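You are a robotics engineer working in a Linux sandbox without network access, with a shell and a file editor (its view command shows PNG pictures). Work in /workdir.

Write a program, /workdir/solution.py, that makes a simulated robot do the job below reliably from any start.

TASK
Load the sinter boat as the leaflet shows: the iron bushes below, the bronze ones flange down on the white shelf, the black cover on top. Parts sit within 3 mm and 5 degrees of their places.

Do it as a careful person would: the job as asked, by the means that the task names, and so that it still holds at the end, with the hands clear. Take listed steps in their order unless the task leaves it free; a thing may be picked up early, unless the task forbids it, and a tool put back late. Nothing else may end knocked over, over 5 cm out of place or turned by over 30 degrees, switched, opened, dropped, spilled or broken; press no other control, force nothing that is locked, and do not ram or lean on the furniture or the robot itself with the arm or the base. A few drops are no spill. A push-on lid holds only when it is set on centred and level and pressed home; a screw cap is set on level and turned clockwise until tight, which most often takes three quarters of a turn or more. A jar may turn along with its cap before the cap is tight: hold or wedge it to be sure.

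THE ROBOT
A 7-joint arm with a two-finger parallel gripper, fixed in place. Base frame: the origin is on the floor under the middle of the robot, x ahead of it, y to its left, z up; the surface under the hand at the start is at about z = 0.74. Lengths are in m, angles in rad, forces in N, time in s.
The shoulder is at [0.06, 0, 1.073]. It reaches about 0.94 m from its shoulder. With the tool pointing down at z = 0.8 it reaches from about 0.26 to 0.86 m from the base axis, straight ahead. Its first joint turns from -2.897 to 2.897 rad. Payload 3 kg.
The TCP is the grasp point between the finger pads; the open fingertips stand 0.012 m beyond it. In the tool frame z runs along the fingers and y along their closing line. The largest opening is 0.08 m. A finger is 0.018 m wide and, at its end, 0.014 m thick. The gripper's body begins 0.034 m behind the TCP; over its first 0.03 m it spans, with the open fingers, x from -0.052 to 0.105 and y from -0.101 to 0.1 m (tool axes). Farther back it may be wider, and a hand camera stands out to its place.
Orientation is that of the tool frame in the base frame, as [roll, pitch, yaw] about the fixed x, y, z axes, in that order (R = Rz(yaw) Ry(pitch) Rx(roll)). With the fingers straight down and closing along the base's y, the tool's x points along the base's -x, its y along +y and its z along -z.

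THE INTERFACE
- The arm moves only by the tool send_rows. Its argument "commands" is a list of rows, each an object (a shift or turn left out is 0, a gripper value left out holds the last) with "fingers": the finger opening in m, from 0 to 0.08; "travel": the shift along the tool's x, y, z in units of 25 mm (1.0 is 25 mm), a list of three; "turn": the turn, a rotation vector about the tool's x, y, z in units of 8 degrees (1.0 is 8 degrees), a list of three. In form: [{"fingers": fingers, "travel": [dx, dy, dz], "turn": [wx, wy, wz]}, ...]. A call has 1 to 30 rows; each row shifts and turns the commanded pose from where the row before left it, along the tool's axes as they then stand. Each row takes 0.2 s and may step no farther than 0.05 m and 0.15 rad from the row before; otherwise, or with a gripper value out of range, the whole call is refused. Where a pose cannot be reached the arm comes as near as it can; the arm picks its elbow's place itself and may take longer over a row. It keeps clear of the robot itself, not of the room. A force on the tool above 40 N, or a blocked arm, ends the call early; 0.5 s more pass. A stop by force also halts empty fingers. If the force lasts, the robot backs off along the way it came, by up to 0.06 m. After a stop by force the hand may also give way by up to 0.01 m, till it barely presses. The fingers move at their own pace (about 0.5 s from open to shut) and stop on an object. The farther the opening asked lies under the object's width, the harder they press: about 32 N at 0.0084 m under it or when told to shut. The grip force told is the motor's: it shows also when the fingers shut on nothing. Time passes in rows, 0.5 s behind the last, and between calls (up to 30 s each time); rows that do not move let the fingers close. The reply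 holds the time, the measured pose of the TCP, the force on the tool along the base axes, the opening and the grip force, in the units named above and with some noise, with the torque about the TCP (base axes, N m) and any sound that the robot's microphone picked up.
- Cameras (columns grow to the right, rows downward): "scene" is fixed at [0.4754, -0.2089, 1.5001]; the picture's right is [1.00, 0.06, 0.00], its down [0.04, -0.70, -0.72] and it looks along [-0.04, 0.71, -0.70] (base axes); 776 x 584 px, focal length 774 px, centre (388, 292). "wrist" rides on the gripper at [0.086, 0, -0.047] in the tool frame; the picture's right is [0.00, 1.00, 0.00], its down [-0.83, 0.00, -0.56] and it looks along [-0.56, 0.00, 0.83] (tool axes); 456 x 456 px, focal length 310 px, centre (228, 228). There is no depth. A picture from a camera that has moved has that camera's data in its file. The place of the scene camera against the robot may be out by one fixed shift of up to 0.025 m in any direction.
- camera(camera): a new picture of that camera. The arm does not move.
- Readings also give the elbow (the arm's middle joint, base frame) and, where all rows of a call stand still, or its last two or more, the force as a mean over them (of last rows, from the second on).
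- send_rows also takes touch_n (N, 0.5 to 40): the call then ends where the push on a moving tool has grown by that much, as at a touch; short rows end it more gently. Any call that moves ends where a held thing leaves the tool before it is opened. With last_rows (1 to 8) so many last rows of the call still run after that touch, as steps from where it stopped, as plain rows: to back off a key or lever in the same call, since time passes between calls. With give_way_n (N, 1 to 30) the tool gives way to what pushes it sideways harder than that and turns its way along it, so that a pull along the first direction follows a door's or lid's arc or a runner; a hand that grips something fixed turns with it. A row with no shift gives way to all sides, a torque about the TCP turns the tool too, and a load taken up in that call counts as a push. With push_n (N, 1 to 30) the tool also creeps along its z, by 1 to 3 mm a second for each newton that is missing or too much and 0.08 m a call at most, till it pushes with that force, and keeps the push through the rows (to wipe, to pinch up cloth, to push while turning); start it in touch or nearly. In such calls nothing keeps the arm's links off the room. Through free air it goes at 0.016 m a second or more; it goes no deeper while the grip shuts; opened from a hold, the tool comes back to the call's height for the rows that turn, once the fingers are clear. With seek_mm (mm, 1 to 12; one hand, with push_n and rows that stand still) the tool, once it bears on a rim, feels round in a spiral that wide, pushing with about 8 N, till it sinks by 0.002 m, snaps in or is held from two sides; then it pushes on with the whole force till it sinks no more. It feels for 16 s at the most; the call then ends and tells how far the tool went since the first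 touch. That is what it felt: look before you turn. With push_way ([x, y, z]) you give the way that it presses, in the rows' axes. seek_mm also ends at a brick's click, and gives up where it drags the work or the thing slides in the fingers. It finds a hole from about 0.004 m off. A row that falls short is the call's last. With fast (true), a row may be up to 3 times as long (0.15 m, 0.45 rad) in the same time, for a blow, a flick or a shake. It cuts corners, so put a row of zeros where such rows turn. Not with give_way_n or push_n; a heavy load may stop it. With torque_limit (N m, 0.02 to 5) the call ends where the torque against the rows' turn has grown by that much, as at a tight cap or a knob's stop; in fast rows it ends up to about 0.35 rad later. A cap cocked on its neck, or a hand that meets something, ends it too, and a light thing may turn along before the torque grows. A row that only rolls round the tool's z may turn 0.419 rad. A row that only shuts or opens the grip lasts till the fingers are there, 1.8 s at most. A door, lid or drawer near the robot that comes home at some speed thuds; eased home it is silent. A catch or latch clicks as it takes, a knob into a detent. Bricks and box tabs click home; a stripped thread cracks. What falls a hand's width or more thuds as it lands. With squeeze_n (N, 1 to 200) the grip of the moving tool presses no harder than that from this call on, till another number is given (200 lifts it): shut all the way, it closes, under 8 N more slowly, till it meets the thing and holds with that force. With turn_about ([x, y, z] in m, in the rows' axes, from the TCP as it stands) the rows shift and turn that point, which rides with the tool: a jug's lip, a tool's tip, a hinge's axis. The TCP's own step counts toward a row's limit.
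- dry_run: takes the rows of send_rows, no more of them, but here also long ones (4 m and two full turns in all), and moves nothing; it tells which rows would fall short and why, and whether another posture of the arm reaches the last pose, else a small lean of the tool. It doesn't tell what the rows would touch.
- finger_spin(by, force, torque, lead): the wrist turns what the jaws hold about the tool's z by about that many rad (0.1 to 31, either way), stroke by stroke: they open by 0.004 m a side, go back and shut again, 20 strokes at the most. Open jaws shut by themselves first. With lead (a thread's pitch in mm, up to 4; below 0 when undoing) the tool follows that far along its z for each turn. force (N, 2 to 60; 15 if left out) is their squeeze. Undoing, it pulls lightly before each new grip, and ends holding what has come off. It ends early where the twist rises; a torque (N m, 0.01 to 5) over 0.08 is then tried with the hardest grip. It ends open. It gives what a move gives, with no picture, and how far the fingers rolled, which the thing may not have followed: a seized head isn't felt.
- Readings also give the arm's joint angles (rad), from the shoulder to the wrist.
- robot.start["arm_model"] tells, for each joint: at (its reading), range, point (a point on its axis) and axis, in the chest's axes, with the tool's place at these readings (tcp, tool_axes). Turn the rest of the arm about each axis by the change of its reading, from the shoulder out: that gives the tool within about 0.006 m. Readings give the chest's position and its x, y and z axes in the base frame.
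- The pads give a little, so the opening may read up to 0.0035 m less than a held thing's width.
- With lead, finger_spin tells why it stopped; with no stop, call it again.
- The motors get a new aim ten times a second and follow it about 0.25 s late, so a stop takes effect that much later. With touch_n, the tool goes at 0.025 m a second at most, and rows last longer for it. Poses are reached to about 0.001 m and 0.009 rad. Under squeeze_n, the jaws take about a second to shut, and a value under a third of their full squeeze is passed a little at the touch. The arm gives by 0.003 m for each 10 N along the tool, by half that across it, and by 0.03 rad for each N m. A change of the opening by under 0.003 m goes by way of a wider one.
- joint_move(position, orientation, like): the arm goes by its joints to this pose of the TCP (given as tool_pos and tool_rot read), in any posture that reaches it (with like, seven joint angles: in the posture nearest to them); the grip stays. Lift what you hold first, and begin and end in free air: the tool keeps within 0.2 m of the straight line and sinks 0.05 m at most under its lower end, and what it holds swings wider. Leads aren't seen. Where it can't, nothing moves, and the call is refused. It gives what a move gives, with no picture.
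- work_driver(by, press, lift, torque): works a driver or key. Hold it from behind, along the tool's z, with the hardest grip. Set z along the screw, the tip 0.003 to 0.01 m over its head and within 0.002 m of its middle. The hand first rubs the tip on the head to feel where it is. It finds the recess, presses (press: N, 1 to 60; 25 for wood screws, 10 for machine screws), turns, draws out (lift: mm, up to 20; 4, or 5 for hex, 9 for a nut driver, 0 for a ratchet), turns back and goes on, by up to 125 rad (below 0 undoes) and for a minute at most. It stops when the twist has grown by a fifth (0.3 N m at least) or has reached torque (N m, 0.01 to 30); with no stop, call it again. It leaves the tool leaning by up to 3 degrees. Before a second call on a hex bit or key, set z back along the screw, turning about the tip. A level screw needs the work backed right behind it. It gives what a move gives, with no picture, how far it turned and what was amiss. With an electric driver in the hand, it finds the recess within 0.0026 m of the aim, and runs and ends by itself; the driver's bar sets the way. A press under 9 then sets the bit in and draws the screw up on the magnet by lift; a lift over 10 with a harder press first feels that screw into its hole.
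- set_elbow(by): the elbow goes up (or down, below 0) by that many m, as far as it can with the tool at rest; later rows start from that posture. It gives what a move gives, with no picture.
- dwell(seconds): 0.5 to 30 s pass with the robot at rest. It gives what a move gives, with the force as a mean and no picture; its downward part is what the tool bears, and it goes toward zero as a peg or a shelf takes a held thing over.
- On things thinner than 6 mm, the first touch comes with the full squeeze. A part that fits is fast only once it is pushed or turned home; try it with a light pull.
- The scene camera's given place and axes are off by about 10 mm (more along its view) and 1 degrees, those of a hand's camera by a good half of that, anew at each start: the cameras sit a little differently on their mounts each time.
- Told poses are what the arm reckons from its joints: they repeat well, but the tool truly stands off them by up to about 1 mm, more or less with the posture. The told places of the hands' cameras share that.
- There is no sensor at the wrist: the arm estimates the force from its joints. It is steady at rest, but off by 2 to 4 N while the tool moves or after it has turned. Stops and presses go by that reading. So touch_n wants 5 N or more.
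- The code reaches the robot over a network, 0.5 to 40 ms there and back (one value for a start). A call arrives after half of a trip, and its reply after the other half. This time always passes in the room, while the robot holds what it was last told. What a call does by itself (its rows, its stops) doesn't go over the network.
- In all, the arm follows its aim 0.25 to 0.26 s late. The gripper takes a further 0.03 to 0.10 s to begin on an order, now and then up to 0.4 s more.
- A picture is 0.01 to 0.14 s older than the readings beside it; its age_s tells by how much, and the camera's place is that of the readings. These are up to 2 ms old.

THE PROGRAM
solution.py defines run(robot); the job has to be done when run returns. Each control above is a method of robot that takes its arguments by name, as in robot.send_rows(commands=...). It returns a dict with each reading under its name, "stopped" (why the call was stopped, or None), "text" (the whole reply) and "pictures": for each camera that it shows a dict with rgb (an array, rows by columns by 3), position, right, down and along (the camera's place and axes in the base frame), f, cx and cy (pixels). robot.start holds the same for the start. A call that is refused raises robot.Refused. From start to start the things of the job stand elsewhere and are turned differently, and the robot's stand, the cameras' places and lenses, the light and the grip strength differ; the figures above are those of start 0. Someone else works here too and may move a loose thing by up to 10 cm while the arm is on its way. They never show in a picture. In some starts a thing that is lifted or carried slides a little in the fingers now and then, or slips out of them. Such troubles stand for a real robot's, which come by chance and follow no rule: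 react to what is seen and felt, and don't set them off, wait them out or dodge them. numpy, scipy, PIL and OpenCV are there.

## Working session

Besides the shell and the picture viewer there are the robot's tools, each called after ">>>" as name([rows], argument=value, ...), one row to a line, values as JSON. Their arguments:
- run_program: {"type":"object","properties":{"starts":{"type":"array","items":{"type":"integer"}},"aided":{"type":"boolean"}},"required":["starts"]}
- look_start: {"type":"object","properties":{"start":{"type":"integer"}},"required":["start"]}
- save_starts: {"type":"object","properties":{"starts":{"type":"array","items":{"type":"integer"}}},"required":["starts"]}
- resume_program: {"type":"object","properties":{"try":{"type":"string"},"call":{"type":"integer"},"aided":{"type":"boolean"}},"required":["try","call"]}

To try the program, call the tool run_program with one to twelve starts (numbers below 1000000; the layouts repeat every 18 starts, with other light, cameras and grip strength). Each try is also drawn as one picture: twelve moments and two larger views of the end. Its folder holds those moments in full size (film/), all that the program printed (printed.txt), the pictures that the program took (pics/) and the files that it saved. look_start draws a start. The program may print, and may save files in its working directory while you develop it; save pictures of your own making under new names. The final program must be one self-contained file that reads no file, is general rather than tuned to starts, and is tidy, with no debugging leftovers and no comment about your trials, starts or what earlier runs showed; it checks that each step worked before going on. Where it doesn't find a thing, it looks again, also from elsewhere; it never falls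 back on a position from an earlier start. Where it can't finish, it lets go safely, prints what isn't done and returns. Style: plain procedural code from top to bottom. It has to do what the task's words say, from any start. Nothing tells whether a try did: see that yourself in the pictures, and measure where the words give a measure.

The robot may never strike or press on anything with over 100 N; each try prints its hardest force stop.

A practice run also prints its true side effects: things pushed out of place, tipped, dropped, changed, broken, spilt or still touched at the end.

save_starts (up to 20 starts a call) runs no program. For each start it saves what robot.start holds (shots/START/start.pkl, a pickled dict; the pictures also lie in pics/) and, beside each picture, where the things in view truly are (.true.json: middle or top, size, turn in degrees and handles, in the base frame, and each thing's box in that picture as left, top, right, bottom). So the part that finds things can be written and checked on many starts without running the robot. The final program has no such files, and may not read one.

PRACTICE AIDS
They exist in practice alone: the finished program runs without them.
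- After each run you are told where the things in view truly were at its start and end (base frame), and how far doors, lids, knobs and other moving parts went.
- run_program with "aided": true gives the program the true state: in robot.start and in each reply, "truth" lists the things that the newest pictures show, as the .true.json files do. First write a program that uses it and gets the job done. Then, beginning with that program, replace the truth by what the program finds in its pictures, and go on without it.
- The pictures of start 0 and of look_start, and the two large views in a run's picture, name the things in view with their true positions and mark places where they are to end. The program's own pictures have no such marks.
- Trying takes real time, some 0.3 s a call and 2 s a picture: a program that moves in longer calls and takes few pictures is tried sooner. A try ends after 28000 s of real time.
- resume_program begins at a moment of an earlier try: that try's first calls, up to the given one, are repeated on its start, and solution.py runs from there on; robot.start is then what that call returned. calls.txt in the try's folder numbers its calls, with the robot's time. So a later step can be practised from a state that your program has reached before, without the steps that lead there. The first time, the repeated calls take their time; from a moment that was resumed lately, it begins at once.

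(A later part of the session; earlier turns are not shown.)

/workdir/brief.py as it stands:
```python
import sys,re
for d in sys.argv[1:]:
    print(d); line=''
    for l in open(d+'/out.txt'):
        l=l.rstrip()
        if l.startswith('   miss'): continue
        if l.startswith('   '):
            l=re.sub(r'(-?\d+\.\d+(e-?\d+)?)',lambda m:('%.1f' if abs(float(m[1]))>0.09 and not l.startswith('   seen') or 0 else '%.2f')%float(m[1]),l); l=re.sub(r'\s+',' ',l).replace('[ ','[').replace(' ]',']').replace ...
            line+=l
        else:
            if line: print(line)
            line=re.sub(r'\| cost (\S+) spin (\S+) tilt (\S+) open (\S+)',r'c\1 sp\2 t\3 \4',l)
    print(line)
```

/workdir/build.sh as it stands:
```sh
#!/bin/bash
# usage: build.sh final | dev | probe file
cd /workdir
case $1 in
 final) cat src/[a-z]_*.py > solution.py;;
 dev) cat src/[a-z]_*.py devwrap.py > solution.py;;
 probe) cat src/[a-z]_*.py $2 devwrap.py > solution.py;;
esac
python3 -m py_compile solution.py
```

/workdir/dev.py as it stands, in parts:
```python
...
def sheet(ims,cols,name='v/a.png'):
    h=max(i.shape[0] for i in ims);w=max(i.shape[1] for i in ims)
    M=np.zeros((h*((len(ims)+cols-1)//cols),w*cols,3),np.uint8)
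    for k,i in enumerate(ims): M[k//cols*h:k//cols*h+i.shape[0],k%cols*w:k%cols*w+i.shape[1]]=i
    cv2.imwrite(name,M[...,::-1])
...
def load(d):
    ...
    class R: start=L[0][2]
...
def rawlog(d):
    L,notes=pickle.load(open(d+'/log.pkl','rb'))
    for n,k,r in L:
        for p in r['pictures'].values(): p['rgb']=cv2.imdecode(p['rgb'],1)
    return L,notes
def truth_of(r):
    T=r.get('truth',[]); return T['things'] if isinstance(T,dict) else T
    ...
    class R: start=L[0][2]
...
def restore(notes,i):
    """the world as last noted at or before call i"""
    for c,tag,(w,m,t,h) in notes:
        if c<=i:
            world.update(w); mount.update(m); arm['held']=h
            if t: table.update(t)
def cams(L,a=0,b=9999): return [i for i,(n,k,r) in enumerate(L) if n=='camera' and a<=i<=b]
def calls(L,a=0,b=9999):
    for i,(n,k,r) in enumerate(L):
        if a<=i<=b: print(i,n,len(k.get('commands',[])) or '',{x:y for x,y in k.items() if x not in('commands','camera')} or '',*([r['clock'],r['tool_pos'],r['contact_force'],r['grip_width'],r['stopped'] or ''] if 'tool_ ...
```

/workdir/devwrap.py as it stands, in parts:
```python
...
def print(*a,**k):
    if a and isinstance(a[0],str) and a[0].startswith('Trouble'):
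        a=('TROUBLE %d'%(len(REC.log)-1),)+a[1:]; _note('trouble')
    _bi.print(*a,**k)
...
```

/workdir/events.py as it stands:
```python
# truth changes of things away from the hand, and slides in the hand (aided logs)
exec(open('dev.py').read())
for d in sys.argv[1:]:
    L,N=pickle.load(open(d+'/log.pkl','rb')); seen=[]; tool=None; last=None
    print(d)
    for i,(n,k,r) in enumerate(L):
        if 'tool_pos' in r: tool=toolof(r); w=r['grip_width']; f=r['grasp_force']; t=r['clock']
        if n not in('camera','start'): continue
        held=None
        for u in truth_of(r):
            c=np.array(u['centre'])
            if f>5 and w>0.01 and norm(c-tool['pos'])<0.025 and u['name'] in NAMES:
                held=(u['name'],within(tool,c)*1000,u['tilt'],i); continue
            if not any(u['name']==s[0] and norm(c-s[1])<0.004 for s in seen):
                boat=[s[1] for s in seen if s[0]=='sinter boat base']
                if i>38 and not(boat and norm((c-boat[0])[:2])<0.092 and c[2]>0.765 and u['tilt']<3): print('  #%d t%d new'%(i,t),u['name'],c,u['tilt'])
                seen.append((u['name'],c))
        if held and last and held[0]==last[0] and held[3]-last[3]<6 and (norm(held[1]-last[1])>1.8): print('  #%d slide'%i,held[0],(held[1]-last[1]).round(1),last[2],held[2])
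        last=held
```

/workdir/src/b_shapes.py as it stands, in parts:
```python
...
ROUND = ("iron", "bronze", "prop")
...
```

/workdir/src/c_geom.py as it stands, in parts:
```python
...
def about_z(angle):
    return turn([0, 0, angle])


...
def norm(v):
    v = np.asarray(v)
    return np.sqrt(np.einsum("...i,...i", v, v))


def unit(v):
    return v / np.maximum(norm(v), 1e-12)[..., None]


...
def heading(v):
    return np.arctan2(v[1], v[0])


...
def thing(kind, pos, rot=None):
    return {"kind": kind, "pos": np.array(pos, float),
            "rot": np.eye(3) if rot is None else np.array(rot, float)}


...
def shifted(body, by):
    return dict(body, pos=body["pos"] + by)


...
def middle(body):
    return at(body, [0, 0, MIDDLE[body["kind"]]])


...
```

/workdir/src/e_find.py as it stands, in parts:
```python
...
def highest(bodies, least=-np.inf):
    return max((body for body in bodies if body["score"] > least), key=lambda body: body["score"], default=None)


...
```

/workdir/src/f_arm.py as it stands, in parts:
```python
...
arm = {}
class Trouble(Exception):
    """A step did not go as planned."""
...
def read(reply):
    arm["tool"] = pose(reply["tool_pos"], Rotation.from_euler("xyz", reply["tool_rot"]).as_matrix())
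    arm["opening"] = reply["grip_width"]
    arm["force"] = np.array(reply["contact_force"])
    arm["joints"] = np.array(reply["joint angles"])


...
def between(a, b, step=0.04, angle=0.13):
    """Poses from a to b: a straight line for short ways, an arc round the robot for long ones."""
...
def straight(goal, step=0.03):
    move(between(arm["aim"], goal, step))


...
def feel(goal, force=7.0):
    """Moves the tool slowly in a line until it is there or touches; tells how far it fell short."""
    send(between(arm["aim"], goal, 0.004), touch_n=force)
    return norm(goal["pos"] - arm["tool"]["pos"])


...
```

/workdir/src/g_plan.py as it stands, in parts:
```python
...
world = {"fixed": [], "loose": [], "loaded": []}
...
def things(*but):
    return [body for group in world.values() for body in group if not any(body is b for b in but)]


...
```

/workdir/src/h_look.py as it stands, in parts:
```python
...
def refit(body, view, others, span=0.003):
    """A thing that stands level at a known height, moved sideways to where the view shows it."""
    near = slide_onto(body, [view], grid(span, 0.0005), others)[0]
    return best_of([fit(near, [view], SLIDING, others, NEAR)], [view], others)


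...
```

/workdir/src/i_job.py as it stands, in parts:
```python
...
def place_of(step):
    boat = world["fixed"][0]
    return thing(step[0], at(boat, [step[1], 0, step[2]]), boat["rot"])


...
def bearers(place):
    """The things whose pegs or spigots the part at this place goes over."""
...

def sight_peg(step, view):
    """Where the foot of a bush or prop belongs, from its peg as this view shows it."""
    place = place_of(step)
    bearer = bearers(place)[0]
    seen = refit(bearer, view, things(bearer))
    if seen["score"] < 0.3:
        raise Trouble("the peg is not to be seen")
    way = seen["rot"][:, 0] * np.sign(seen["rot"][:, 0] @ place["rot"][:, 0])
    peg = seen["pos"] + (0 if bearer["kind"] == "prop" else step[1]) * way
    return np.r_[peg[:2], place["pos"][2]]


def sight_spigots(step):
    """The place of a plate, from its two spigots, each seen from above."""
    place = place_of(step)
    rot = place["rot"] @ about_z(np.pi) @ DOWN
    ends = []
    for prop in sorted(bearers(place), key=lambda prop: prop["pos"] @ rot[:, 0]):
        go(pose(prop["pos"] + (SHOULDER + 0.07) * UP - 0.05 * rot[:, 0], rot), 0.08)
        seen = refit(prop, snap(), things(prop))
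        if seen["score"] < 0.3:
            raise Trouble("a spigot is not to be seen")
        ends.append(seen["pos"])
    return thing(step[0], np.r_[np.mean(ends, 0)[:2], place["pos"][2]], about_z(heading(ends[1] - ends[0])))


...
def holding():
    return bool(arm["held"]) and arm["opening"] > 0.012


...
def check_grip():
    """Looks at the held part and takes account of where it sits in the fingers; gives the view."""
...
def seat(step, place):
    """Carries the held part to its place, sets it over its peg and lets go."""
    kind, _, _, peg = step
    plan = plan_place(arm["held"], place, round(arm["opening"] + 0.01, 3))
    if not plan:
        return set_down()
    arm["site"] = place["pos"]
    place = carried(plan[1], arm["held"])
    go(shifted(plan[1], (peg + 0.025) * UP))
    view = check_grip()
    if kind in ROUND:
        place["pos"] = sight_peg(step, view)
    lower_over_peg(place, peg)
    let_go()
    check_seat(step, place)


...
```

```bash
cd /workdir && cat > t25.py <<'E'
exec(open('dev.py').read())
import re
A=[]
for d in sys.argv[1:]:
    L,N=pickle.load(open(d+'/log.pkl','rb'))
    seats=[np.array([float(x) for x in m.split()]) for m in re.findall(r'seat \[(.*?)\]',open(d+'/out.txt').read())]
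    seen=[np.array([float(x) for x in m.split()]) for m in re.findall(r'seen \[(.*?)\]',open(d+'/out.txt').read())]
    J=[i for i,(n,k,r) in enumerate(L) if k.get('touch_n')==7.0 and r['grasp_force']>5 and r['grip_width']<0.06 and r['stopped']]
    if len(J)!=len(seats) or len(seen)!=len(seats): continue
    for i,s,e in zip(J,seats,seen):
        p=[np.array(L[j][2]['tool_pos']) for j in (i-2,i-1,i,i+1)]
        tgt=p[2]-s/1000; R=about_z(-heading(tgt-[0.06,0,0]))
        A.append([R@(q-tgt)*1000 for q in p]+[R@e])
A=np.array(A); print(len(A)); print(A.mean(0).round(2)); print(A.std(0).round(2))
L,N=pickle.load(open(d+'/log.pkl','rb')); calls(L,50,58)
E
python3 t25.py runs/019_start* runs/016_start*
```

```text
190
[[-0.05 -0.02 21.45]
 [ 0.06  0.01 17.54]
 [ 0.27  0.12 -0.18]
 [ 0.16  0.1  -0.48]
 [ 0.36  0.03 -0.06]]
[[0.38 0.37 3.41]
 [0.34 0.32 3.43]
 [0.34 0.33 0.41]
 [0.34 0.33 1.85]
 [0.4  0.44 0.18]]
50 send_rows 6  117.3 [0.8325, 0.2618, 0.8839] [-2.0, -0.1, -0.8] 0.0799 
51 camera  
52 send_rows 20  133.3 [0.7148, 0.2306, 0.8939] [-2.5, 1.4, -1.3] 0.0799 
53 camera  
54 send_rows 10  136.2 [0.7252, 0.198, 0.8209] [-4.1, 0.8, -1.2] 0.0389 
55 camera  
56 send_rows 2  137.6 [0.7252, 0.1981, 0.8209] [-4.2, 0.7, -1.1] 0.049 
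57 send_rows 3  138.7 [0.7253, 0.1978, 0.8762] [-3.2, 1.4, -0.8] 0.049 
58 send_rows 11  141.6 [0.7207, 0.2121, 0.9915] [-5.1, -0.5, -1.7] 0.0799 
```

```bash
cd /workdir && python3 - <<'E'
s=open('src/i_job.py').read()
a=s.index('def sight_peg'); b=s.index('def sight_spigots')
s=s[:a]+'''def centred(point, place):
    """A peg's middle, drawn toward the place by a part of the play, so that the stack stays plumb."""
    point = np.r_[point[:2], place["pos"][2]]
    off = place["pos"] - point
    return point + 0.5 * off / max(1, norm(off) / 0.0014)


def sight_peg(step):
    """Where the foot of the held bush or prop belongs, from its peg as it is now seen."""
    place, hover = place_of(step), arm["aim"]
    bearer = bearers(place)[0]
    seen = refit(bearer, check_grip(), things(bearer))
    if seen["score"] < 0.4:
        straight(shifted(hover, -0.025 * unit(hover["rot"][:, 0] * [1, 1, 0])))
        seen = highest([seen, refit(bearer, check_grip(), things(bearer))])
        straight(hover)
    if seen["score"] < 0.3:
        raise Trouble("the peg is not to be seen")
    way = seen["rot"][:, 0] * np.sign(seen["rot"][:, 0] @ place["rot"][:, 0])
    return centred(seen["pos"] + (0 if bearer["kind"] == "prop" else step[1]) * way, place)


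'''+s[b:]
s=s.replace('''    return thing(step[0], np.r_[np.mean(ends, 0)[:2], place["pos"][2]], about_z(heading(ends[1] - ends[0])))''',
'''    return thing(step[0], centred(np.mean(ends, 0), place), about_z(heading(ends[1] - ends[0])))''')
s=s.replace('''    view = check_grip()
    if kind in ROUND:
        place["pos"] = sight_peg(step, view)
''','''    if kind in ROUND:
        place["pos"] = sight_peg(step)
    else:
        check_grip()
''')
open('src/i_job.py','w').write(s)
s=open('src/f_arm.py').read()
s=s.replace('send(between(arm["aim"], goal, 0.004), touch_n=force)','send(between(arm["aim"], goal, 0.0025), touch_n=force)')
open('src/f_arm.py','w').write(s)
E
cat > p_stress.py <<'E'

# practice only: self-made drops during carries
_rng=None; _drops=[0]
_send=send
def send(poses,fingers=None,from_row=0,**o):
    global _rng
    if _rng is None: _rng=np.random.default_rng(int(abs(arm['robot'].start['pictures']['wrist']['rgb'][::7,::7].astype(int).sum())))
    if arm['held'] and not o and len(poses)>9 and holding() and _drops[0]<DROPS and arm['held']['kind'] in KINDS and _rng.random()<CHANCE:
        k=int(_rng.integers(4,len(poses))); _drops[0]+=1
        print('   DROP',arm['held']['kind'],'row %d/%d'%(k,len(poses)),poses[k]['pos'])
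        _send(poses[:k+1],min(0.08,arm['opening']+0.012),max(0,k-2))
        _send([arm['aim']]*2,0.0)
        return 'self-made drop'
    return _send(poses,fingers,from_row,**o)
DROPS,CHANCE,KINDS=5,0.4,('iron','prop','bronze','shelf','cover')
E
./build.sh probe p_stress.py
```

```text
(no output)
```

```bash
cd /workdir && cat > t26.py <<'E'
exec(open('dev.py').read())
for d in sys.argv[1:]:
    try: L,N=pickle.load(open(d+'/log.pkl','rb'))
    except Exception: continue
    for i,(n,k,r) in enumerate(L):
        if 'left the tool' in (r.get('stopped') or ''):
            j=max(j for j in range(i) if any(c.get('fingers')==0 for c in L[j][1].get('commands',[])))
            g=L[j][2]; p=np.array(r['tool_pos']); q=np.array(g['tool_pos'])
            print(d[5:],i,'+%d calls'%(i-j),r['stopped'][11:17],'/%d'%len(k['commands']),'w%.0f'%(g['grip_width']*1000),'dt %.1f'%(r['clock']-g['clock']),'dz %.3f dxy %.3f'%(p[2]-q[2],norm((p-q)[:2])))
E
python3 t26.py runs/0*_start*
```

```text
010_start12 205 +2 calls row 7: /24 w21 dt 2.0 dz 0.104 dxy 0.012
014_start11 70 +2 calls row 8: /14 w24 dt 2.1 dz 0.053 dxy 0.064
014_start11 316 +2 calls row 20 /30 w54 dt 4.5 dz 0.155 dxy 0.168
014_start13 162 +2 calls row 10 /18 w19 dt 2.4 dz 0.102 dxy 0.083
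014_start8 47 +2 calls row 8: /18 w23 dt 2.3 dz 0.053 dxy 0.087
014_start8 271 +2 calls row 7: /20 w19 dt 2.0 dz 0.106 dxy 0.000
015_start11 164 +1 calls row 17 /22 w19 dt 4.0 dz 0.109 dxy 0.339
015_start15 62 +1 calls row 13 /23 w23 dt 3.1 dz 0.062 dxy 0.227
016_start15 191 +1 calls row 7: /30 w19 dt 2.0 dz 0.110 dxy 0.002
016_start15 208 +1 calls row 7: /27 w19 dt 2.0 dz 0.150 dxy 0.000
019_start109 100 +1 calls row 8: /11 w21 dt 2.1 dz 0.053 dxy 0.087
019_start116 103 +1 calls row 7: /10 w21 dt 1.9 dz 0.057 dxy 0.054
019_start120 144 +1 calls row 15 /19 w19 dt 3.4 dz 0.109 dxy 0.238
019_start122 61 +1 calls row 9: /14 w23 dt 2.2 dz 0.058 dxy 0.113
```

>>> run_program(starts=[144,146,148,153,154,161], aided=true)

```text
start 144: the program ran to its end; ended at 644 s after 307 calls; force stops 0; side effects: none; picture: runs/020_start144/film.png
truly, at the start (base frame, m): long iron bush middle [0.301, 0.507, 0.754], turned 37.0 degrees; flanged bronze bush middle [0.245, 0.765, 0.757], turned -21.0 degrees; long iron bush middle [0.136, 0.719, 0.754], turned -171.0 degrees; flanged bronze bush middle [0.32, 0.807, 0.757], turned -138.0 degrees; long iron bush middle [0.043, 0.746, 0.754], turned -136.0 degrees; flanged bronze bush middle [0.229, 0.832, 0.757], turned 62.0 degrees; ceramic prop middle [0.439, 0.681, 0.77], turned 99.0 degrees; ceramic prop middle [0.638, 0.206, 0.77], turned -131.0 degrees; ceramic prop middle [0.777, 0.225, 0.77], turned -113.0 degrees; ceramic prop middle [0.365, 0.456, 0.77], turned 94.0 degrees; ceramic shelf middle [0.569, 0.616, 0.75], turned -19.0 degrees; graphite cover middle [0.687, 0.376, 0.758], turned -48.0 degrees; sinter boat base middle [0.449, 0.541, 0.76], turned -45.0 degrees; bush carrier tray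 middle [0.288, 0.756, 0.743], turned 41.0 degrees; plate rest middle [0.654, 0.345, 0.747], turned -48.0 degrees
truly, at the end (base frame, m): long iron bush middle [0.449, 0.542, 0.774], turned 18.0 degrees; flanged bronze bush middle [0.45, 0.542, 0.823], turned -53.0 degrees; long iron bush middle [0.482, 0.509, 0.774], turned 142.0 degrees; flanged bronze bush middle [0.483, 0.51, 0.823], turned 109.0 degrees; long iron bush middle [0.417, 0.575, 0.774], turned 179.0 degrees; flanged bronze bush middle [0.418, 0.575, 0.823], turned -46.0 degrees; ceramic prop middle [0.388, 0.604, 0.842], turned 128.0 degrees; ceramic prop middle [0.512, 0.479, 0.79], turned -106.0 degrees; ceramic prop middle [0.512, 0.48, 0.842], turned -86.0 degrees; ceramic prop middle [0.387, 0.604, 0.79], turned 82.0 degrees; ceramic shelf middle [0.45, 0.543, 0.814], turned -45.0 degrees; graphite cover middle [0.45, 0.543, 0.86], turned -45.0 degrees; sinter boat base middle [0.449, 0.542, 0.76], turned -45.0 degrees; bush carrier tray middle [0.288, 0.756, 0.743], turned 41.0 degrees; plate rest middle [0.655, 0.346, 0.747], turned -48.0 degrees
TROUBLE 77 a move stopped: self-made drop
TROUBLE 143 a move stopped: self-made drop
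TROUBLE 193 the bronze is not where it was
TROUBLE 212 a move stopped: self-made drop
TROUBLE 262 a move stopped: self-made drop
Done: all twelve parts were seen at their places.
clock 644 real 654 cpu 105 calls 308

start 146: the program ran to its end; ended at 590 s after 252 calls; force stops 0; side effects: none; picture: runs/020_start146/film.png
truly, at the start (base frame, m): long iron bush middle [0.237, 0.747, 0.76], turned -70.0 degrees; flanged bronze bush middle [0.461, 0.54, 0.751], turned -5.0 degrees; long iron bush middle [0.527, 0.611, 0.754], turned -114.0 degrees; flanged bronze bush middle [0.282, 0.711, 0.757], turned -2.0 degrees; long iron bush middle [0.371, 0.328, 0.754], turned 34.0 degrees; flanged bronze bush middle [0.645, 0.562, 0.751], turned -76.0 degrees; ceramic prop middle [0.601, 0.271, 0.77], turned 67.0 degrees; ceramic prop middle [0.815, 0.127, 0.77], turned -111.0 degrees; ceramic prop middle [0.643, 0.297, 0.77], turned 56.0 degrees; ceramic prop middle [0.451, 0.335, 0.77], turned 114.0 degrees; ceramic shelf middle [0.73, 0.062, 0.75], turned 126.0 degrees; graphite cover middle [0.838, 0.338, 0.758], turned -50.0 degrees; sinter boat base middle [0.555, 0.435, 0.76], turned -45.0 degrees; bush carrier tray middle [0.343, 0.689, 0.743], turned 29.0 degrees
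truly, at the end (base frame, m): long iron bush middle [0.523, 0.467, 0.774], turned -102.0 degrees; flanged bronze bush middle [0.461, 0.54, 0.751], turned -5.0 degrees; long iron bush middle [0.716, 0.551, 0.752], turned -158.0 degrees; flanged bronze bush middle [0.282, 0.711, 0.757], turned -2.0 degrees; long iron bush middle [0.555, 0.434, 0.774], turned 32.0 degrees; flanged bronze bush middle [0.501, 0.204, 0.751], turned -92.0 degrees; ceramic prop middle [0.601, 0.271, 0.77], turned 67.0 degrees; ceramic prop middle [0.815, 0.127, 0.77], turned -111.0 degrees; ceramic prop middle [0.643, 0.297, 0.77], turned 56.0 degrees; ceramic prop middle [0.451, 0.335, 0.77], turned 114.0 degrees; ceramic shelf middle [0.73, 0.062, 0.75], turned 126.0 degrees; graphite cover middle [0.838, 0.338, 0.758], turned -50.0 degrees; sinter boat base middle [0.555, 0.435, 0.76], turned -45.0 degrees; bush carrier tray middle [0.343, 0.689, 0.743], turned 29.0 degrees
TROUBLE 47 a move stopped: self-made drop
TROUBLE 111 there is no way to take the iron
TROUBLE 125 there is no way to take the iron
TROUBLE 139 there is no way to take the iron
TROUBLE 153 there is no way to take the iron
TROUBLE 167 there is no way to take the iron
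TROUBLE 181 there is no way to take the iron
TROUBLE 195 there is no way to take the iron
TROUBLE 209 there is no way to take the iron
TROUBLE 223 there is no way to take the iron
TROUBLE 237 there is no way to take the iron
TROUBLE 251 there is no way to take the iron
Not done: iron, prop, prop, shelf, bronze, bronze, bronze, prop, prop, cover
clock 590 real 551 cpu 88 calls 253

start 148: the program ran to its end; ended at 692 s after 322 calls; force stops 0; side effects: none; picture: runs/020_start148/film.png
truly, at the start (base frame, m): long iron bush middle [0.43, 0.118, 0.754], turned -27.0 degrees; flanged bronze bush middle [0.625, 0.14, 0.755], turned -98.0 degrees; long iron bush middle [0.635, 0.38, 0.76], turned -54.0 degrees; flanged bronze bush middle [0.7, 0.007, 0.751], turned 13.0 degrees; long iron bush middle [0.747, 0.277, 0.76], turned -156.0 degrees; flanged bronze bush middle [0.61, 0.311, 0.755], turned -144.0 degrees; ceramic prop middle [0.762, -0.04, 0.77], turned 85.0 degrees; ceramic prop middle [0.743, -0.081, 0.77], turned -70.0 degrees; ceramic prop middle [0.581, -0.279, 0.77], turned 80.0 degrees; ceramic prop middle [0.505, -0.439, 0.77], turned 152.0 degrees; ceramic shelf middle [0.448, -0.263, 0.75], turned 124.0 degrees; graphite cover middle [0.745, -0.293, 0.758], turned -89.0 degrees; sinter boat base middle [0.6, -0.035, 0.76], turned -90.0 degrees
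truly, at the end (base frame, m): long iron bush middle [0.6, 0.011, 0.774], turned -44.0 degrees; flanged bronze bush middle [0.601, -0.082, 0.823], turned 83.0 degrees; long iron bush middle [0.6, -0.035, 0.774], turned -87.0 degrees; flanged bronze bush middle [0.6, 0.01, 0.823], turned -78.0 degrees; long iron bush middle [0.6, -0.082, 0.774], turned -1.0 degrees; flanged bronze bush middle [0.6, -0.036, 0.823], turned 177.0 degrees; ceramic prop middle [0.6, -0.123, 0.842], turned 164.0 degrees; ceramic prop middle [0.6, 0.053, 0.842], turned -4.0 degrees; ceramic prop middle [0.601, 0.053, 0.79], turned 108.0 degrees; ceramic prop middle [0.601, -0.123, 0.79], turned -164.0 degrees; ceramic shelf middle [0.601, -0.036, 0.814], turned 90.0 degrees; graphite cover middle [0.6, -0.036, 0.86], turned -90.0 degrees; sinter boat base middle [0.6, -0.035, 0.76], turned -90.0 degrees
TROUBLE 62 a move stopped: self-made drop
TROUBLE 94 a move stopped: self-made drop
TROUBLE 126 a move stopped: self-made drop
TROUBLE 196 a move stopped: self-made drop
TROUBLE 228 a move stopped: self-made drop
Done: all twelve parts were seen at their places.
clock 692 real 675 cpu 106 calls 323

start 153: the program ran to its end; ended at 929 s after 371 calls; force stops 0; side effects: none; picture: runs/020_start153/film.png
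truly, at the start (base frame, m): long iron bush middle [0.586, 0.22, 0.754], turned -176.0 degrees; flanged bronze bush middle [0.796, -0.01, 0.751], turned 21.0 degrees; long iron bush middle [0.763, 0.108, 0.754], turned 106.0 degrees; flanged bronze bush middle [0.513, 0.298, 0.751], turned -96.0 degrees; long iron bush middle [0.725, 0.198, 0.76], turned 39.0 degrees; flanged bronze bush middle [0.856, 0.275, 0.751], turned -98.0 degrees; ceramic prop middle [0.798, -0.064, 0.77], turned 143.0 degrees; ceramic prop middle [0.528, 0.041, 0.77], turned -96.0 degrees; ceramic prop middle [0.49, -0.183, 0.77], turned -71.0 degrees; ceramic prop middle [0.703, -0.163, 0.77], turned -94.0 degrees; ceramic shelf middle [0.531, -0.399, 0.75], turned 161.0 degrees; graphite cover middle [0.791, -0.254, 0.758], turned -86.0 degrees; sinter boat base middle [0.65, 0.015, 0.76], turned -90.0 degrees; plate rest middle [0.746, -0.257, 0.747], turned -86.0 degrees
truly, at the end (base frame, m): long iron bush middle [0.65, -0.031, 0.774], turned -78.0 degrees; flanged bronze bush middle [0.65, 0.06, 0.823], turned 139.0 degrees; long iron bush middle [0.649, 0.061, 0.774], turned -164.0 degrees; flanged bronze bush middle [0.65, 0.014, 0.823], turned -130.0 degrees; long iron bush middle [0.65, 0.015, 0.774], turned 15.0 degrees; flanged bronze bush middle [0.649, -0.032, 0.823], turned -177.0 degrees; ceramic prop middle [0.65, 0.103, 0.842], turned -152.0 degrees; ceramic prop middle [0.65, 0.103, 0.79], turned 92.0 degrees; ceramic prop middle [0.65, -0.073, 0.79], turned -48.0 degrees; ceramic prop middle [0.65, -0.072, 0.842], turned -79.0 degrees; ceramic shelf middle [0.65, 0.014, 0.814], turned -90.0 degrees; graphite cover middle [0.649, 0.016, 0.86], turned -90.0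 degrees; sinter boat base middle [0.65, 0.015, 0.76], turned -90.0 degrees; plate rest middle [0.743, -0.257, 0.747], turned -86.0 degrees
TROUBLE 52 a move stopped: self-made drop
TROUBLE 69 a move stopped: self-made drop
TROUBLE 90 a move stopped: self-made drop
TROUBLE 102 the iron is not where it was
TROUBLE 136 a move stopped: self-made drop
TROUBLE 181 a move stopped: self-made drop
Done: all twelve parts were seen at their places.
clock 929 real 930 cpu 257 calls 372

start 154: the program ran to its end; ended at 1343 s after 588 calls; force stops 0; side effects: none; picture: runs/020_start154/film.png
truly, at the start (base frame, m): long iron bush middle [0.75, -0.107, 0.754], turned 69.0 degrees; flanged bronze bush middle [0.441, 0.136, 0.751], turned 26.0 degrees; long iron bush middle [0.781, 0.316, 0.754], turned 51.0 degrees; flanged bronze bush middle [0.719, -0.019, 0.751], turned 6.0 degrees; long iron bush middle [0.756, 0.094, 0.754], turned -169.0 degrees; flanged bronze bush middle [0.449, 0.199, 0.751], turned 74.0 degrees; ceramic prop middle [0.698, -0.101, 0.77], turned -60.0 degrees; ceramic prop middle [0.382, -0.021, 0.77], turned -127.0 degrees; ceramic prop middle [0.429, -0.234, 0.77], turned 48.0 degrees; ceramic prop middle [0.476, -0.287, 0.77], turned 33.0 degrees; ceramic shelf middle [0.553, -0.326, 0.75], turned -93.0 degrees; graphite cover middle [0.712, -0.305, 0.758], turned -81.0 degrees; sinter boat base middle [0.6, -0.035, 0.76], turned -90.0 degrees; plate rest middle [0.667, -0.312, 0.747], turned -81.0 degrees; leaflet middle [0.901, -0.097, 0.873], turned -88.0 degrees
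truly, at the end (base frame, m): long iron bush middle [0.601, -0.035, 0.774], turned 122.0 degrees; flanged bronze bush middle [0.601, -0.037, 0.823], turned 7.0 degrees; long iron bush middle [0.601, -0.081, 0.774], turned 28.0 degrees; flanged bronze bush middle [0.601, -0.082, 0.823], turned -50.0 degrees; long iron bush middle [0.601, 0.011, 0.774], turned -87.0 degrees; flanged bronze bush middle [0.601, 0.01, 0.823], turned 46.0 degrees; ceramic prop middle [0.6, 0.053, 0.79], turned -41.0 degrees; ceramic prop middle [0.601, -0.123, 0.79], turned -30.0 degrees; ceramic prop middle [0.6, 0.052, 0.842], turned 80.0 degrees; ceramic shelf middle [0.601, -0.036, 0.814], turned -90.0 degrees; graphite cover middle [0.712, -0.304, 0.758], turned -82.0 degrees; sinter boat base middle [0.601, -0.035, 0.76], turned -90.0 degrees; plate rest middle [0.668, -0.31, 0.747], turned -82.0 degrees; leaflet middle [0.901, -0.097, 0.873], turned -88.0 degrees
its peg
TROUBLE 280 the prop does not go over its peg
TROUBLE 326 the prop does not go over its peg
TROUBLE 454 there is no way to take the prop
TROUBLE 466 there is no way to take the prop
TROUBLE 478 there is no way to take the prop
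TROUBLE 490 there is no way to take the prop
TROUBLE 502 there is no way to take the prop
TROUBLE 514 there is no way to take the prop
TROUBLE 526 there is no way to take the prop
TROUBLE 538 there is no way to take the prop
TROUBLE 550 there is no way to take the prop
TROUBLE 562 there is no way to take the prop
TROUBLE 574 there is no way to take the prop
TROUBLE 586 there is no way to take the prop
Not done: prop, cover
clock 1342 real 1291 cpu 360 calls 589

start 161: the program ran to its end; ended at 813 s after 366 calls; force stops 0; side effects: none; picture: runs/020_start161/film.png
truly, at the start (base frame, m): long iron bush middle [0.849, -0.071, 0.754], turned -159.0 degrees; flanged bronze bush middle [0.616, 0.116, 0.751], turned -145.0 degrees; long iron bush middle [0.85, 0.061, 0.754], turned 173.0 degrees; flanged bronze bush middle [0.864, 0.124, 0.757], turned -150.0 degrees; long iron bush middle [0.636, 0.35, 0.754], turned 156.0 degrees; flanged bronze bush middle [0.697, 0.219, 0.755], turned -119.0 degrees; ceramic prop middle [0.524, -0.463, 0.77], turned -94.0 degrees; ceramic prop middle [0.568, -0.081, 0.77], turned -93.0 degrees; ceramic prop middle [0.636, -0.243, 0.77], turned -48.0 degrees; ceramic prop middle [0.829, -0.133, 0.77], turned -4.0 degrees; ceramic shelf middle [0.692, -0.44, 0.764], turned -70.0 degrees; graphite cover middle [0.771, -0.384, 0.758], turned -70.0 degrees; sinter boat base middle [0.7, -0.085, 0.76], turned -90.0 degrees
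truly, at the end (base frame, m): long iron bush middle [0.7, -0.132, 0.774], turned 63.0 degrees; flanged bronze bush middle [0.701, -0.085, 0.823], turned -157.0 degrees; long iron bush middle [0.701, -0.039, 0.774], turned 124.0 degrees; flanged bronze bush middle [0.701, -0.132, 0.823], turned -73.0 degrees; long iron bush middle [0.701, -0.085, 0.774], turned 128.0 degrees; flanged bronze bush middle [0.701, -0.039, 0.823], turned 150.0 degrees; ceramic prop middle [0.701, 0.002, 0.842], turned -49.0 degrees; ceramic prop middle [0.701, 0.003, 0.79], turned -114.0 degrees; ceramic prop middle [0.7, -0.174, 0.79], turned -29.0 degrees; ceramic prop middle [0.7, -0.174, 0.842], turned 51.0 degrees; ceramic shelf middle [0.701, -0.086, 0.814], turned -90.0 degrees; graphite cover middle [0.701, -0.087, 0.86], turned -90.0 degrees; sinter boat base middle [0.7, -0.085, 0.76], turned -90.0 degrees
TROUBLE 53 a move stopped: self-made drop
TROUBLE 99 a move stopped: stopped in row 8: the held thing left the tool; the commanded pose is now the measured one
TROUBLE 123 a move stopped: self-made drop
TROUBLE 143 a move stopped: self-made drop
TROUBLE 160 a move stopped: self-made drop
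TROUBLE 192 a move stopped: self-made drop
TROUBLE 223 a move stopped: stopped in row 8: the held thing left the tool; the commanded pose is now the measured one
Done: all twelve parts were seen at their places.
clock 813 real 773 cpu 153 calls 367
```

```bash
cd /workdir && python3 brief.py runs/020_start146 runs/020_start154 | cut -c1-250 | uniq -f2; python3 events.py runs/020_start146 runs/020_start154
```

```text
runs/020_start146
#38 t68 found le0.85 sh0.80 co0.89 tr0.86 re0.85 pr0.85 pr0.84 pr0.83 pr0.74 br0.83 br0.76 br0.78 ir0.75 ir0.70 ir0.66 mount [-1.5 -7.6 -6.9]
#45 t111 iron (0.527 0.610 0.740) lean 0 s0.78 c0.0 sp1.6 t0 39/23.0 DROP iron row 9/13 [0.6 0.4 0.8]
TROUBLE 47 a move stopped: self-made drop closer #59 iron [0.7, 0.6, 0.8] 0.6>0.7
#66 t164 iron (0.370 0.327 0.740) lean 0 s0.80 c0.0 sp1.6 t0 39/23.0 grip [0 0 0.4] 0 seat [0.08 0.3 -0.4] calls 3 seen [0.03 -0.77 -0] 0 0.78
#81 t192 iron (0.236 0.747 0.745) lean 0 s0.81 c0.0 sp1.6 t0 39/23.5 seat [0.5 0.7 -0.9] calls 3 seen [0.46 -0.59 0.] 0 0.78
#101 t248 bronze (0.645 0.565 0.740) lean 0 s0.79 c3.6 sp-0.0 t-7 35/19.0 DETOUR
TROUBLE 111 there is no way to take the iron
Not done: iron, prop, prop, shelf, bronze, bronze, bronze, prop, prop, cover
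clock 590 real 551 cpu 88 calls 253
runs/020_start154
#38 t70 found le0.76 sh0.75 co0.84 tr0.91 re0.82 pr0.80 pr0.77 pr0.76 pr0.73 br0.77 br0.77 br0.74 ir0.71 ir0.70 ir0.70 mount [0.4 0.5 4.9]
#47 t120 iron (0.750 -0.108 0.740) lean 0 s0.75 c0.1 sp0.5 t0 39/22.9 DROP iron row 14/18 [0.6 -0.04 0.8]
TROUBLE 49 a move stopped: self-made drop
#64 t171 iron (0.642 -0.054 0.759) lean 0 s0.76 c0.2 sp1.6 t0 39/23.7 seat [-0.06 -0.2 -0.7] calls 3 seen [0.20 -0.71 -0.] 0 0.73
#79 t198 iron (0.756 0.094 0.740) lean 0 s0.79 c0.1 sp-0.0 t0 39/23.7 seat [0.4 0.8 -0.2] calls 3 seen [0.15 -0.77 -0.] 0 0.70
#94 t226 iron (0.781 0.314 0.740) lean 0 s0.75 c0.2 sp1.6 t0 39/23.7 seat [0.07 -0.03 0.1] calls 3 seen [0.52 -0.25 -0.] 0 0.75
#109 t256 prop (0.381 -0.022 0.740) lean 0 s0.77 c0.0 sp1.6 t0 37/20.8 DROP prop row 8/13 [0.6 0.04 0.8]
TROUBLE 111 a move stopped: self-made drop
#126 t297 prop (0.697 -0.102 0.740) lean 0 s0.75 c0.0 sp1.6 t0 37/21.1 DROP prop row 10/13 [0.6 0.05 0.8]
TROUBLE 128 a move stopped: self-made drop
#143 t346 prop (0.614 0.037 0.759) lean 0 s0.72 c0.4 sp1.3 t0 37/21.1 seat [-0.1 0.02 -0.9] calls 3 seen [-0.01 -0.45 -0] 0 0.78
#158 t372 prop (0.468 -0.002 0.740) lean 0 s0.76 c0.0 sp1.6 t0 37/21.1 DROP prop row 7/12 [0.5 -0.1 0.8]
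TROUBLE 160 a move stopped: self-made drop
#175 t413 prop (0.476 -0.288 0.740) lean 0 s0.76 c0.0 sp1.8 t0 37/21.1 seat [0.3 -0.01 -0.1] calls 3 seen [0.39 -0.34 -0] 0 0.74
#194 t445 shelf (0.553 -0.327 0.740) lean 0 s0.76 c0.5 sp2.1 t0 69/53.6 DROP shelf row 11/17 [0.6 -0.1 0.9]
TROUBLE 196 a move stopped: self-made drop
#211 t491 prop (0.481 -0.042 0.740) lean 0 s0.75 c0.2 sp1.6 t0 37/20.8 seat [1.3 2.7 14.3] calls 24
TROUBLE 237 the prop does not go over its peg
#256 t573 prop (0.376 -0.352 0.740) lean 0 s0.80 c0.2 sp1.6 t0 37/20.8 seat [0.8 2.4 15.1] calls 22
TROUBLE 280 the prop does not go over its peg untwisted #292 [-0.2 -0.2 -0.02 2.1 0 1.2 -0.01]
#302 t663 prop (0.375 -0.352 0.740) lean 0 s0.79 c0.2 sp1.6 t0 37/20.8 seat [1.4 3.0 14.1] calls 22
TROUBLE 326 the prop does not go over its peg
#350 t838 shelf (0.578 -0.207 0.756) lean 2 s0.74 c3.3 sp2.1 t0 69/53.8 DETOUR
#361 t868 prop (0.375 -0.352 0.740) lean 0 s0.78 c0.2 sp1.6 t0 37/20.8 seat [0.03 -0.3 -0.2] calls 3 seen [0.11 -0.80 -0] 0 0.71
#380 t901 shelf (0.357 -0.459 0.740) lean 0 s0.81 c0.4 sp1.6 t0 69/53.8 seat [0.7 -0.07 -0.2] calls 3 seen [1.16 -1.07 -0.30] 0.20 0.75
#397 t933 bronze (0.441 0.135 0.740) lean 0 s0.83 c0.1 sp1.6 t0 35/19.0 seat [0.3 -0.5 -0.3] calls 3 seen [0.38 -0.43 -0] 0 0.74
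#412 t960 bronze (0.449 0.198 0.740) lean 0 s0.81 c0.1 sp1.6 t0 35/18.7 seat [-0.2 -0.01 -0.1] calls 3 seen [0.41 0.53 -0] 0 0.80
#427 t989 bronze (0.720 -0.020 0.740) lean 0 s0.77 c0.4 sp2.6 t0 35/19.0 seat [-0.1 0.02 -0.2] calls 3 seen [0.07 0.15 -0] 0 0.69
#442 t1019 prop (0.429 -0.235 0.740) lean 0 s0.79 c0.0 sp1.6 t0 37/21.1 seat [-0.06 0.03 -0.9] calls 3 seen [0.05 -0.53 -0] 0 0.78
TROUBLE 454 there is no way to take the prop
Not done: prop, cover
clock 1342 real 1291 cpu 360 calls 589
runs/020_start146
  #51 t120 new long iron bush [0.716 0.551 0.752] 90
  #108 t267 new flanged bronze bush [0.501 0.204 0.751] 0
runs/020_start154
  #115 t265 new ceramic prop [ 0.468 -0.001  0.77 ] 0
  #164 t381 new ceramic prop [ 0.481 -0.041  0.77 ] 0
  #200 t454 new ceramic prop [ 0.625 -0.086  0.771] 90
  #200 t454 new ceramic shelf [ 0.582 -0.208  0.769] 13
  #244 t538 new ceramic prop [ 0.377 -0.351  0.77 ] 0
  #333 t710 new ceramic shelf [ 0.578 -0.207  0.767] 3
  #356 t854 new ceramic shelf [ 0.358 -0.458  0.75 ] 0
```

```bash
cd /workdir && python3 - <<'E'
exec(open('dev.py').read())
L,N=rawlog('runs/020_start146'); ims=[L[i][2]['pictures']['wrist']['rgb'] for i in cams(L,108,112)[:2]]
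L,N=rawlog('runs/020_start154'); ims+=[L[i][2]['pictures']['wrist']['rgb'] for i in cams(L,199,206)[:2]+cams(L,451,456)[:2]]
sheet(ims,3)
for i in cams(L,445,456):
    print(i,[(t['centre'],t['tilt'],t['yaw']) for t in truth_of(L[i][2]) if t['name']=='ceramic prop'])
restore(N,454); print([(b['kind'],middle(b),b['rot'][:,2],round(b['score'],2)) for b in world['loose']])
E
```

```text
450 [([0.6, 0.053, 0.79], 0, -41.0), ([0.601, -0.123, 0.79], 0, -30.0), ([0.6, 0.052, 0.842], 0, 80.0), ([0.625, -0.086, 0.771], 90, -34.0)]
452 [([0.6, 0.053, 0.79], 0, -41.0), ([0.601, -0.123, 0.79], 0, -30.0), ([0.6, 0.052, 0.842], 0, 80.0), ([0.625, -0.086, 0.771], 90, -34.0)]
454 [([0.6, 0.053, 0.79], 0, -41.0), ([0.601, -0.123, 0.79], 0, -30.0), ([0.6, 0.052, 0.842], 0, 80.0), ([0.625, -0.086, 0.771], 90, -34.0)]Traceback (most recent call last):
  File "<stdin>", line 7, in <module>
  File "/workdir/src/c_geom.py", line 70, in middle
    return at(body, [0, 0, MIDDLE[body["kind"]]])
                           ~~~~~~^^^^^^^^^^^^^^
KeyError: 'tray'
```

View /workdir/v/a.png

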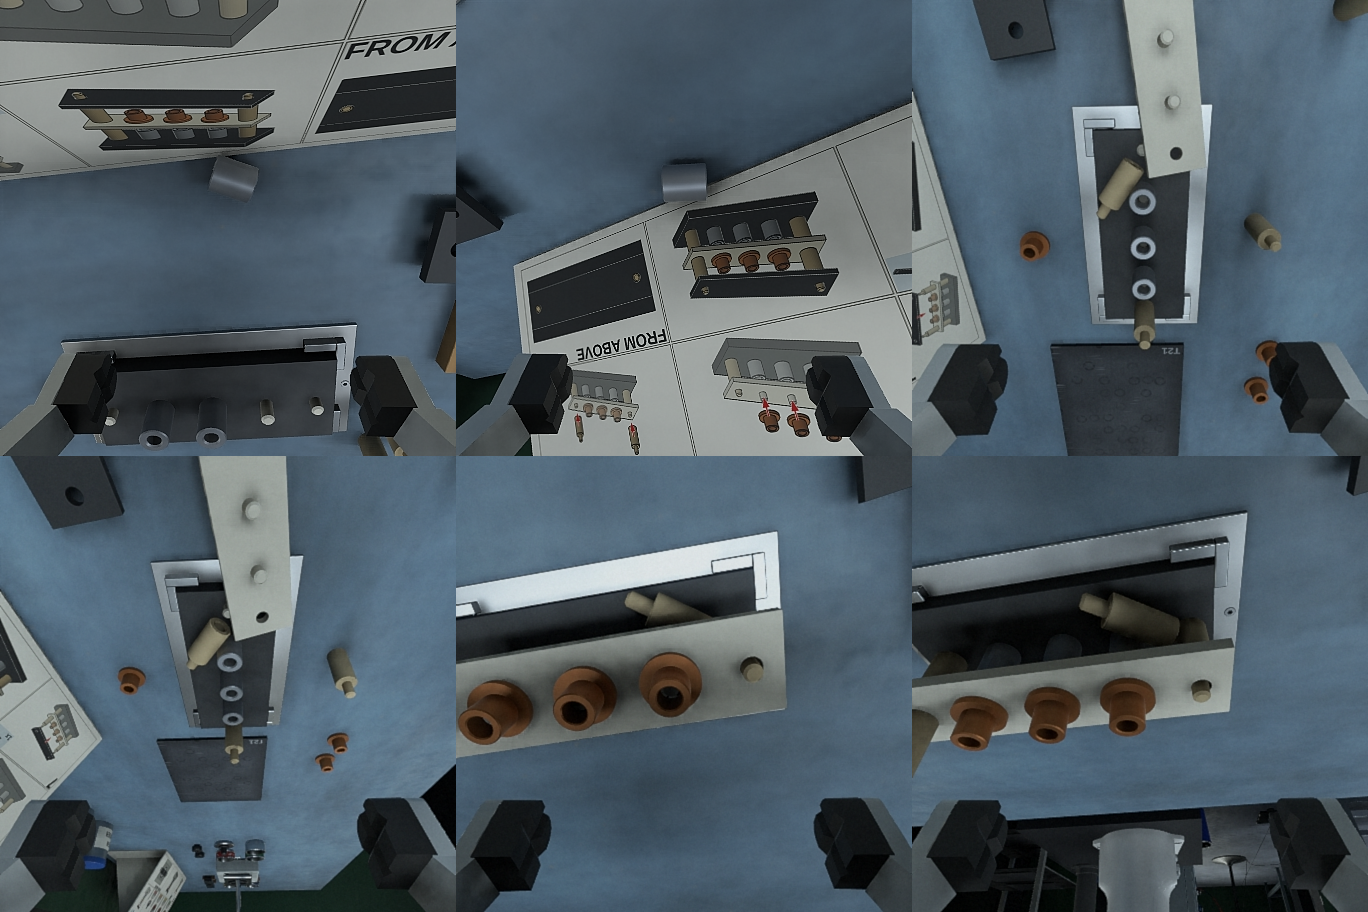

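```bash
cd /workdir && grep -n -A1 -E "TROUBLE (196|237|280|326)" runs/020_start154/out.txt | cut -c1-150; grep -n "missing" runs/020_start*/out.txt | grep -v "\[\]"; grep -n closer runs/020_start*/out.txt; cat mkresume.py; python3 brief.py runs/020_start153 | cut -c1-200 | head -14
```

```text
35:TROUBLE 196 a move stopped: self-made drop
36-   missing []
--
39:TROUBLE 237 the prop does not go over its peg
40-   missing []
--
43:TROUBLE 280 the prop does not go over its peg
44-   untwisted #292 [-0.211 -0.175 -0.016  2.14  -0.002  1.178 -0.005]
--
48:TROUBLE 326 the prop does not go over its peg
49-   missing []
runs/020_start146/out.txt:5:   closer #59 iron [0.715, 0.55, 0.752] 0.57>0.66
runs/020_start153/out.txt:1:   closer #43 bronze [0.855, 0.275, 0.75] 0.54>0.72
runs/020_start153/out.txt:10:   closer #81 iron [0.546, 0.035, 0.751] 0.41>0.51
runs/020_start153/out.txt:25:   closer #149 iron [0.787, 0.122, 0.752] 0.39>0.54
runs/020_start161/out.txt:1:   closer #43 bronze [0.865, 0.124, 0.756] 0.56>0.77
runs/020_start161/out.txt:16:   closer #111 iron [0.825, -0.069, 0.751] 0.40>0.58
# usage: mkresume.py rundir call probe.py   -> solution.py that restores the state noted at that call and runs probe()
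import sys,pickle,base64,zlib,glob
d,c,f=sys.argv[1],int(sys.argv[2]),sys.argv[3]
L,N=pickle.load(open(d+'/log.pkl','rb'))
st={}
for cc,tag,(w,m,t,h) in N:
    if cc<=c:
        st.update(world=w,mount=m,held=h)
        if t: st['table']=t
s0=dict(L[0][2]); s0.pop('truth',None); p=dict(s0['pictures']['wrist']); import numpy as np; p['rgb']=np.zeros((8,8,3),np.uint8); s0['pictures']={'wrist':p}
st['start']=s0; st['last']={k:v for k,v in [r for n,k,r in L[:c+1] if 'tool_pos' in r][-1].items() if k not in('pictures','truth')}
blob=base64.b64encode(zlib.compress(pickle.dumps(st))).decode()
src=''.join(open(x).read() for x in sorted(glob.glob('src/[a-z]_*.py')))
src+='''
def run(robot):
    import pickle,base64,zlib
    st=pickle.loads(zlib.decompress(base64.b64decode(%r)))
    class R: start=st['start']
    connect(R); arm['robot']=robot; read(st['last']); arm['aim']=arm['tool']
    world.update(st['world']); mount.update(st['mount']); table.update(st['table']); arm['held']=st['held']
    REC.log[0]=('start',{},dict(st['start'],truth=[])); _note('found')
    probe(robot)
'''%blob
open('solution.py','w').write(src+open(f).read()+open('devwrap.py').read())
runs/020_start153
 closer #43 bronze [0.9, 0.3, 0.8] 0.5>0.7
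#43 t102 found le0.77 sh0.75 co0.82 tr0.88 re0.76 pr0.79 pr0.72 pr0.70 pr0.68 br0.76 br0.69 br0.72 ir0.69 ir0.62 ir0.60 mount [  4.2  -1.3 -16.4]
#50 t128 iron (0.725 0.200 0.744) lean 1 s0.69 c0.0 sp1.6 t0 39/23.5 DROP iron row 6/13 [0.7 0.1 0.8]
TROUBLE 52 a move stopped: self-made drop
#67 t167 iron (0.586 0.220 0.740) lean 0 s0.75 c0.0 sp1.6 t0 39/23.2 DROP iron row 13/14 [0.7 0.01 0.8]
TROUBLE 69 a move stopped: self-made drop closer #81 iron [0.5, 0.04, 0.8] 0.4>0.5
#88 t225 iron (0.723 0.201 0.744) lean 2 s0.74 c0.0 sp1.6 t0 39/23.5 DROP iron row 6/13 [0.7 0.1 0.8]
TROUBLE 90 a move stopped: self-made drop
TROUBLE 102 the iron is not where it was
#117 t295 iron (0.711 0.283 0.746) lean 0 s0.69 c0.0 sp1.6 t0 39/23.0 grip [0 0 0.8] 0 seat [0.7 0.2 -0.5] calls 3 seen [-0.24 0.08 0] 0 0.61
#134 t330 iron (0.763 0.109 0.740) lean 0 s0.74 c0.1 sp2.4 t0 39/23.5 DROP iron row 6/16 [0.7 0.1 0.8]
TROUBLE 136 a move stopped: self-made drop closer #149 iron [0.8, 0.1, 0.8] 0.4>0.5
#158 t411 iron (0.774 0.115 0.752) lean 89 s0.63 c3.7 sp0.4 t72 39/22.8 seat [-0.2 0.2 0.7] calls 3 seen [-0.64 0.46 -0] 0 0.62
```

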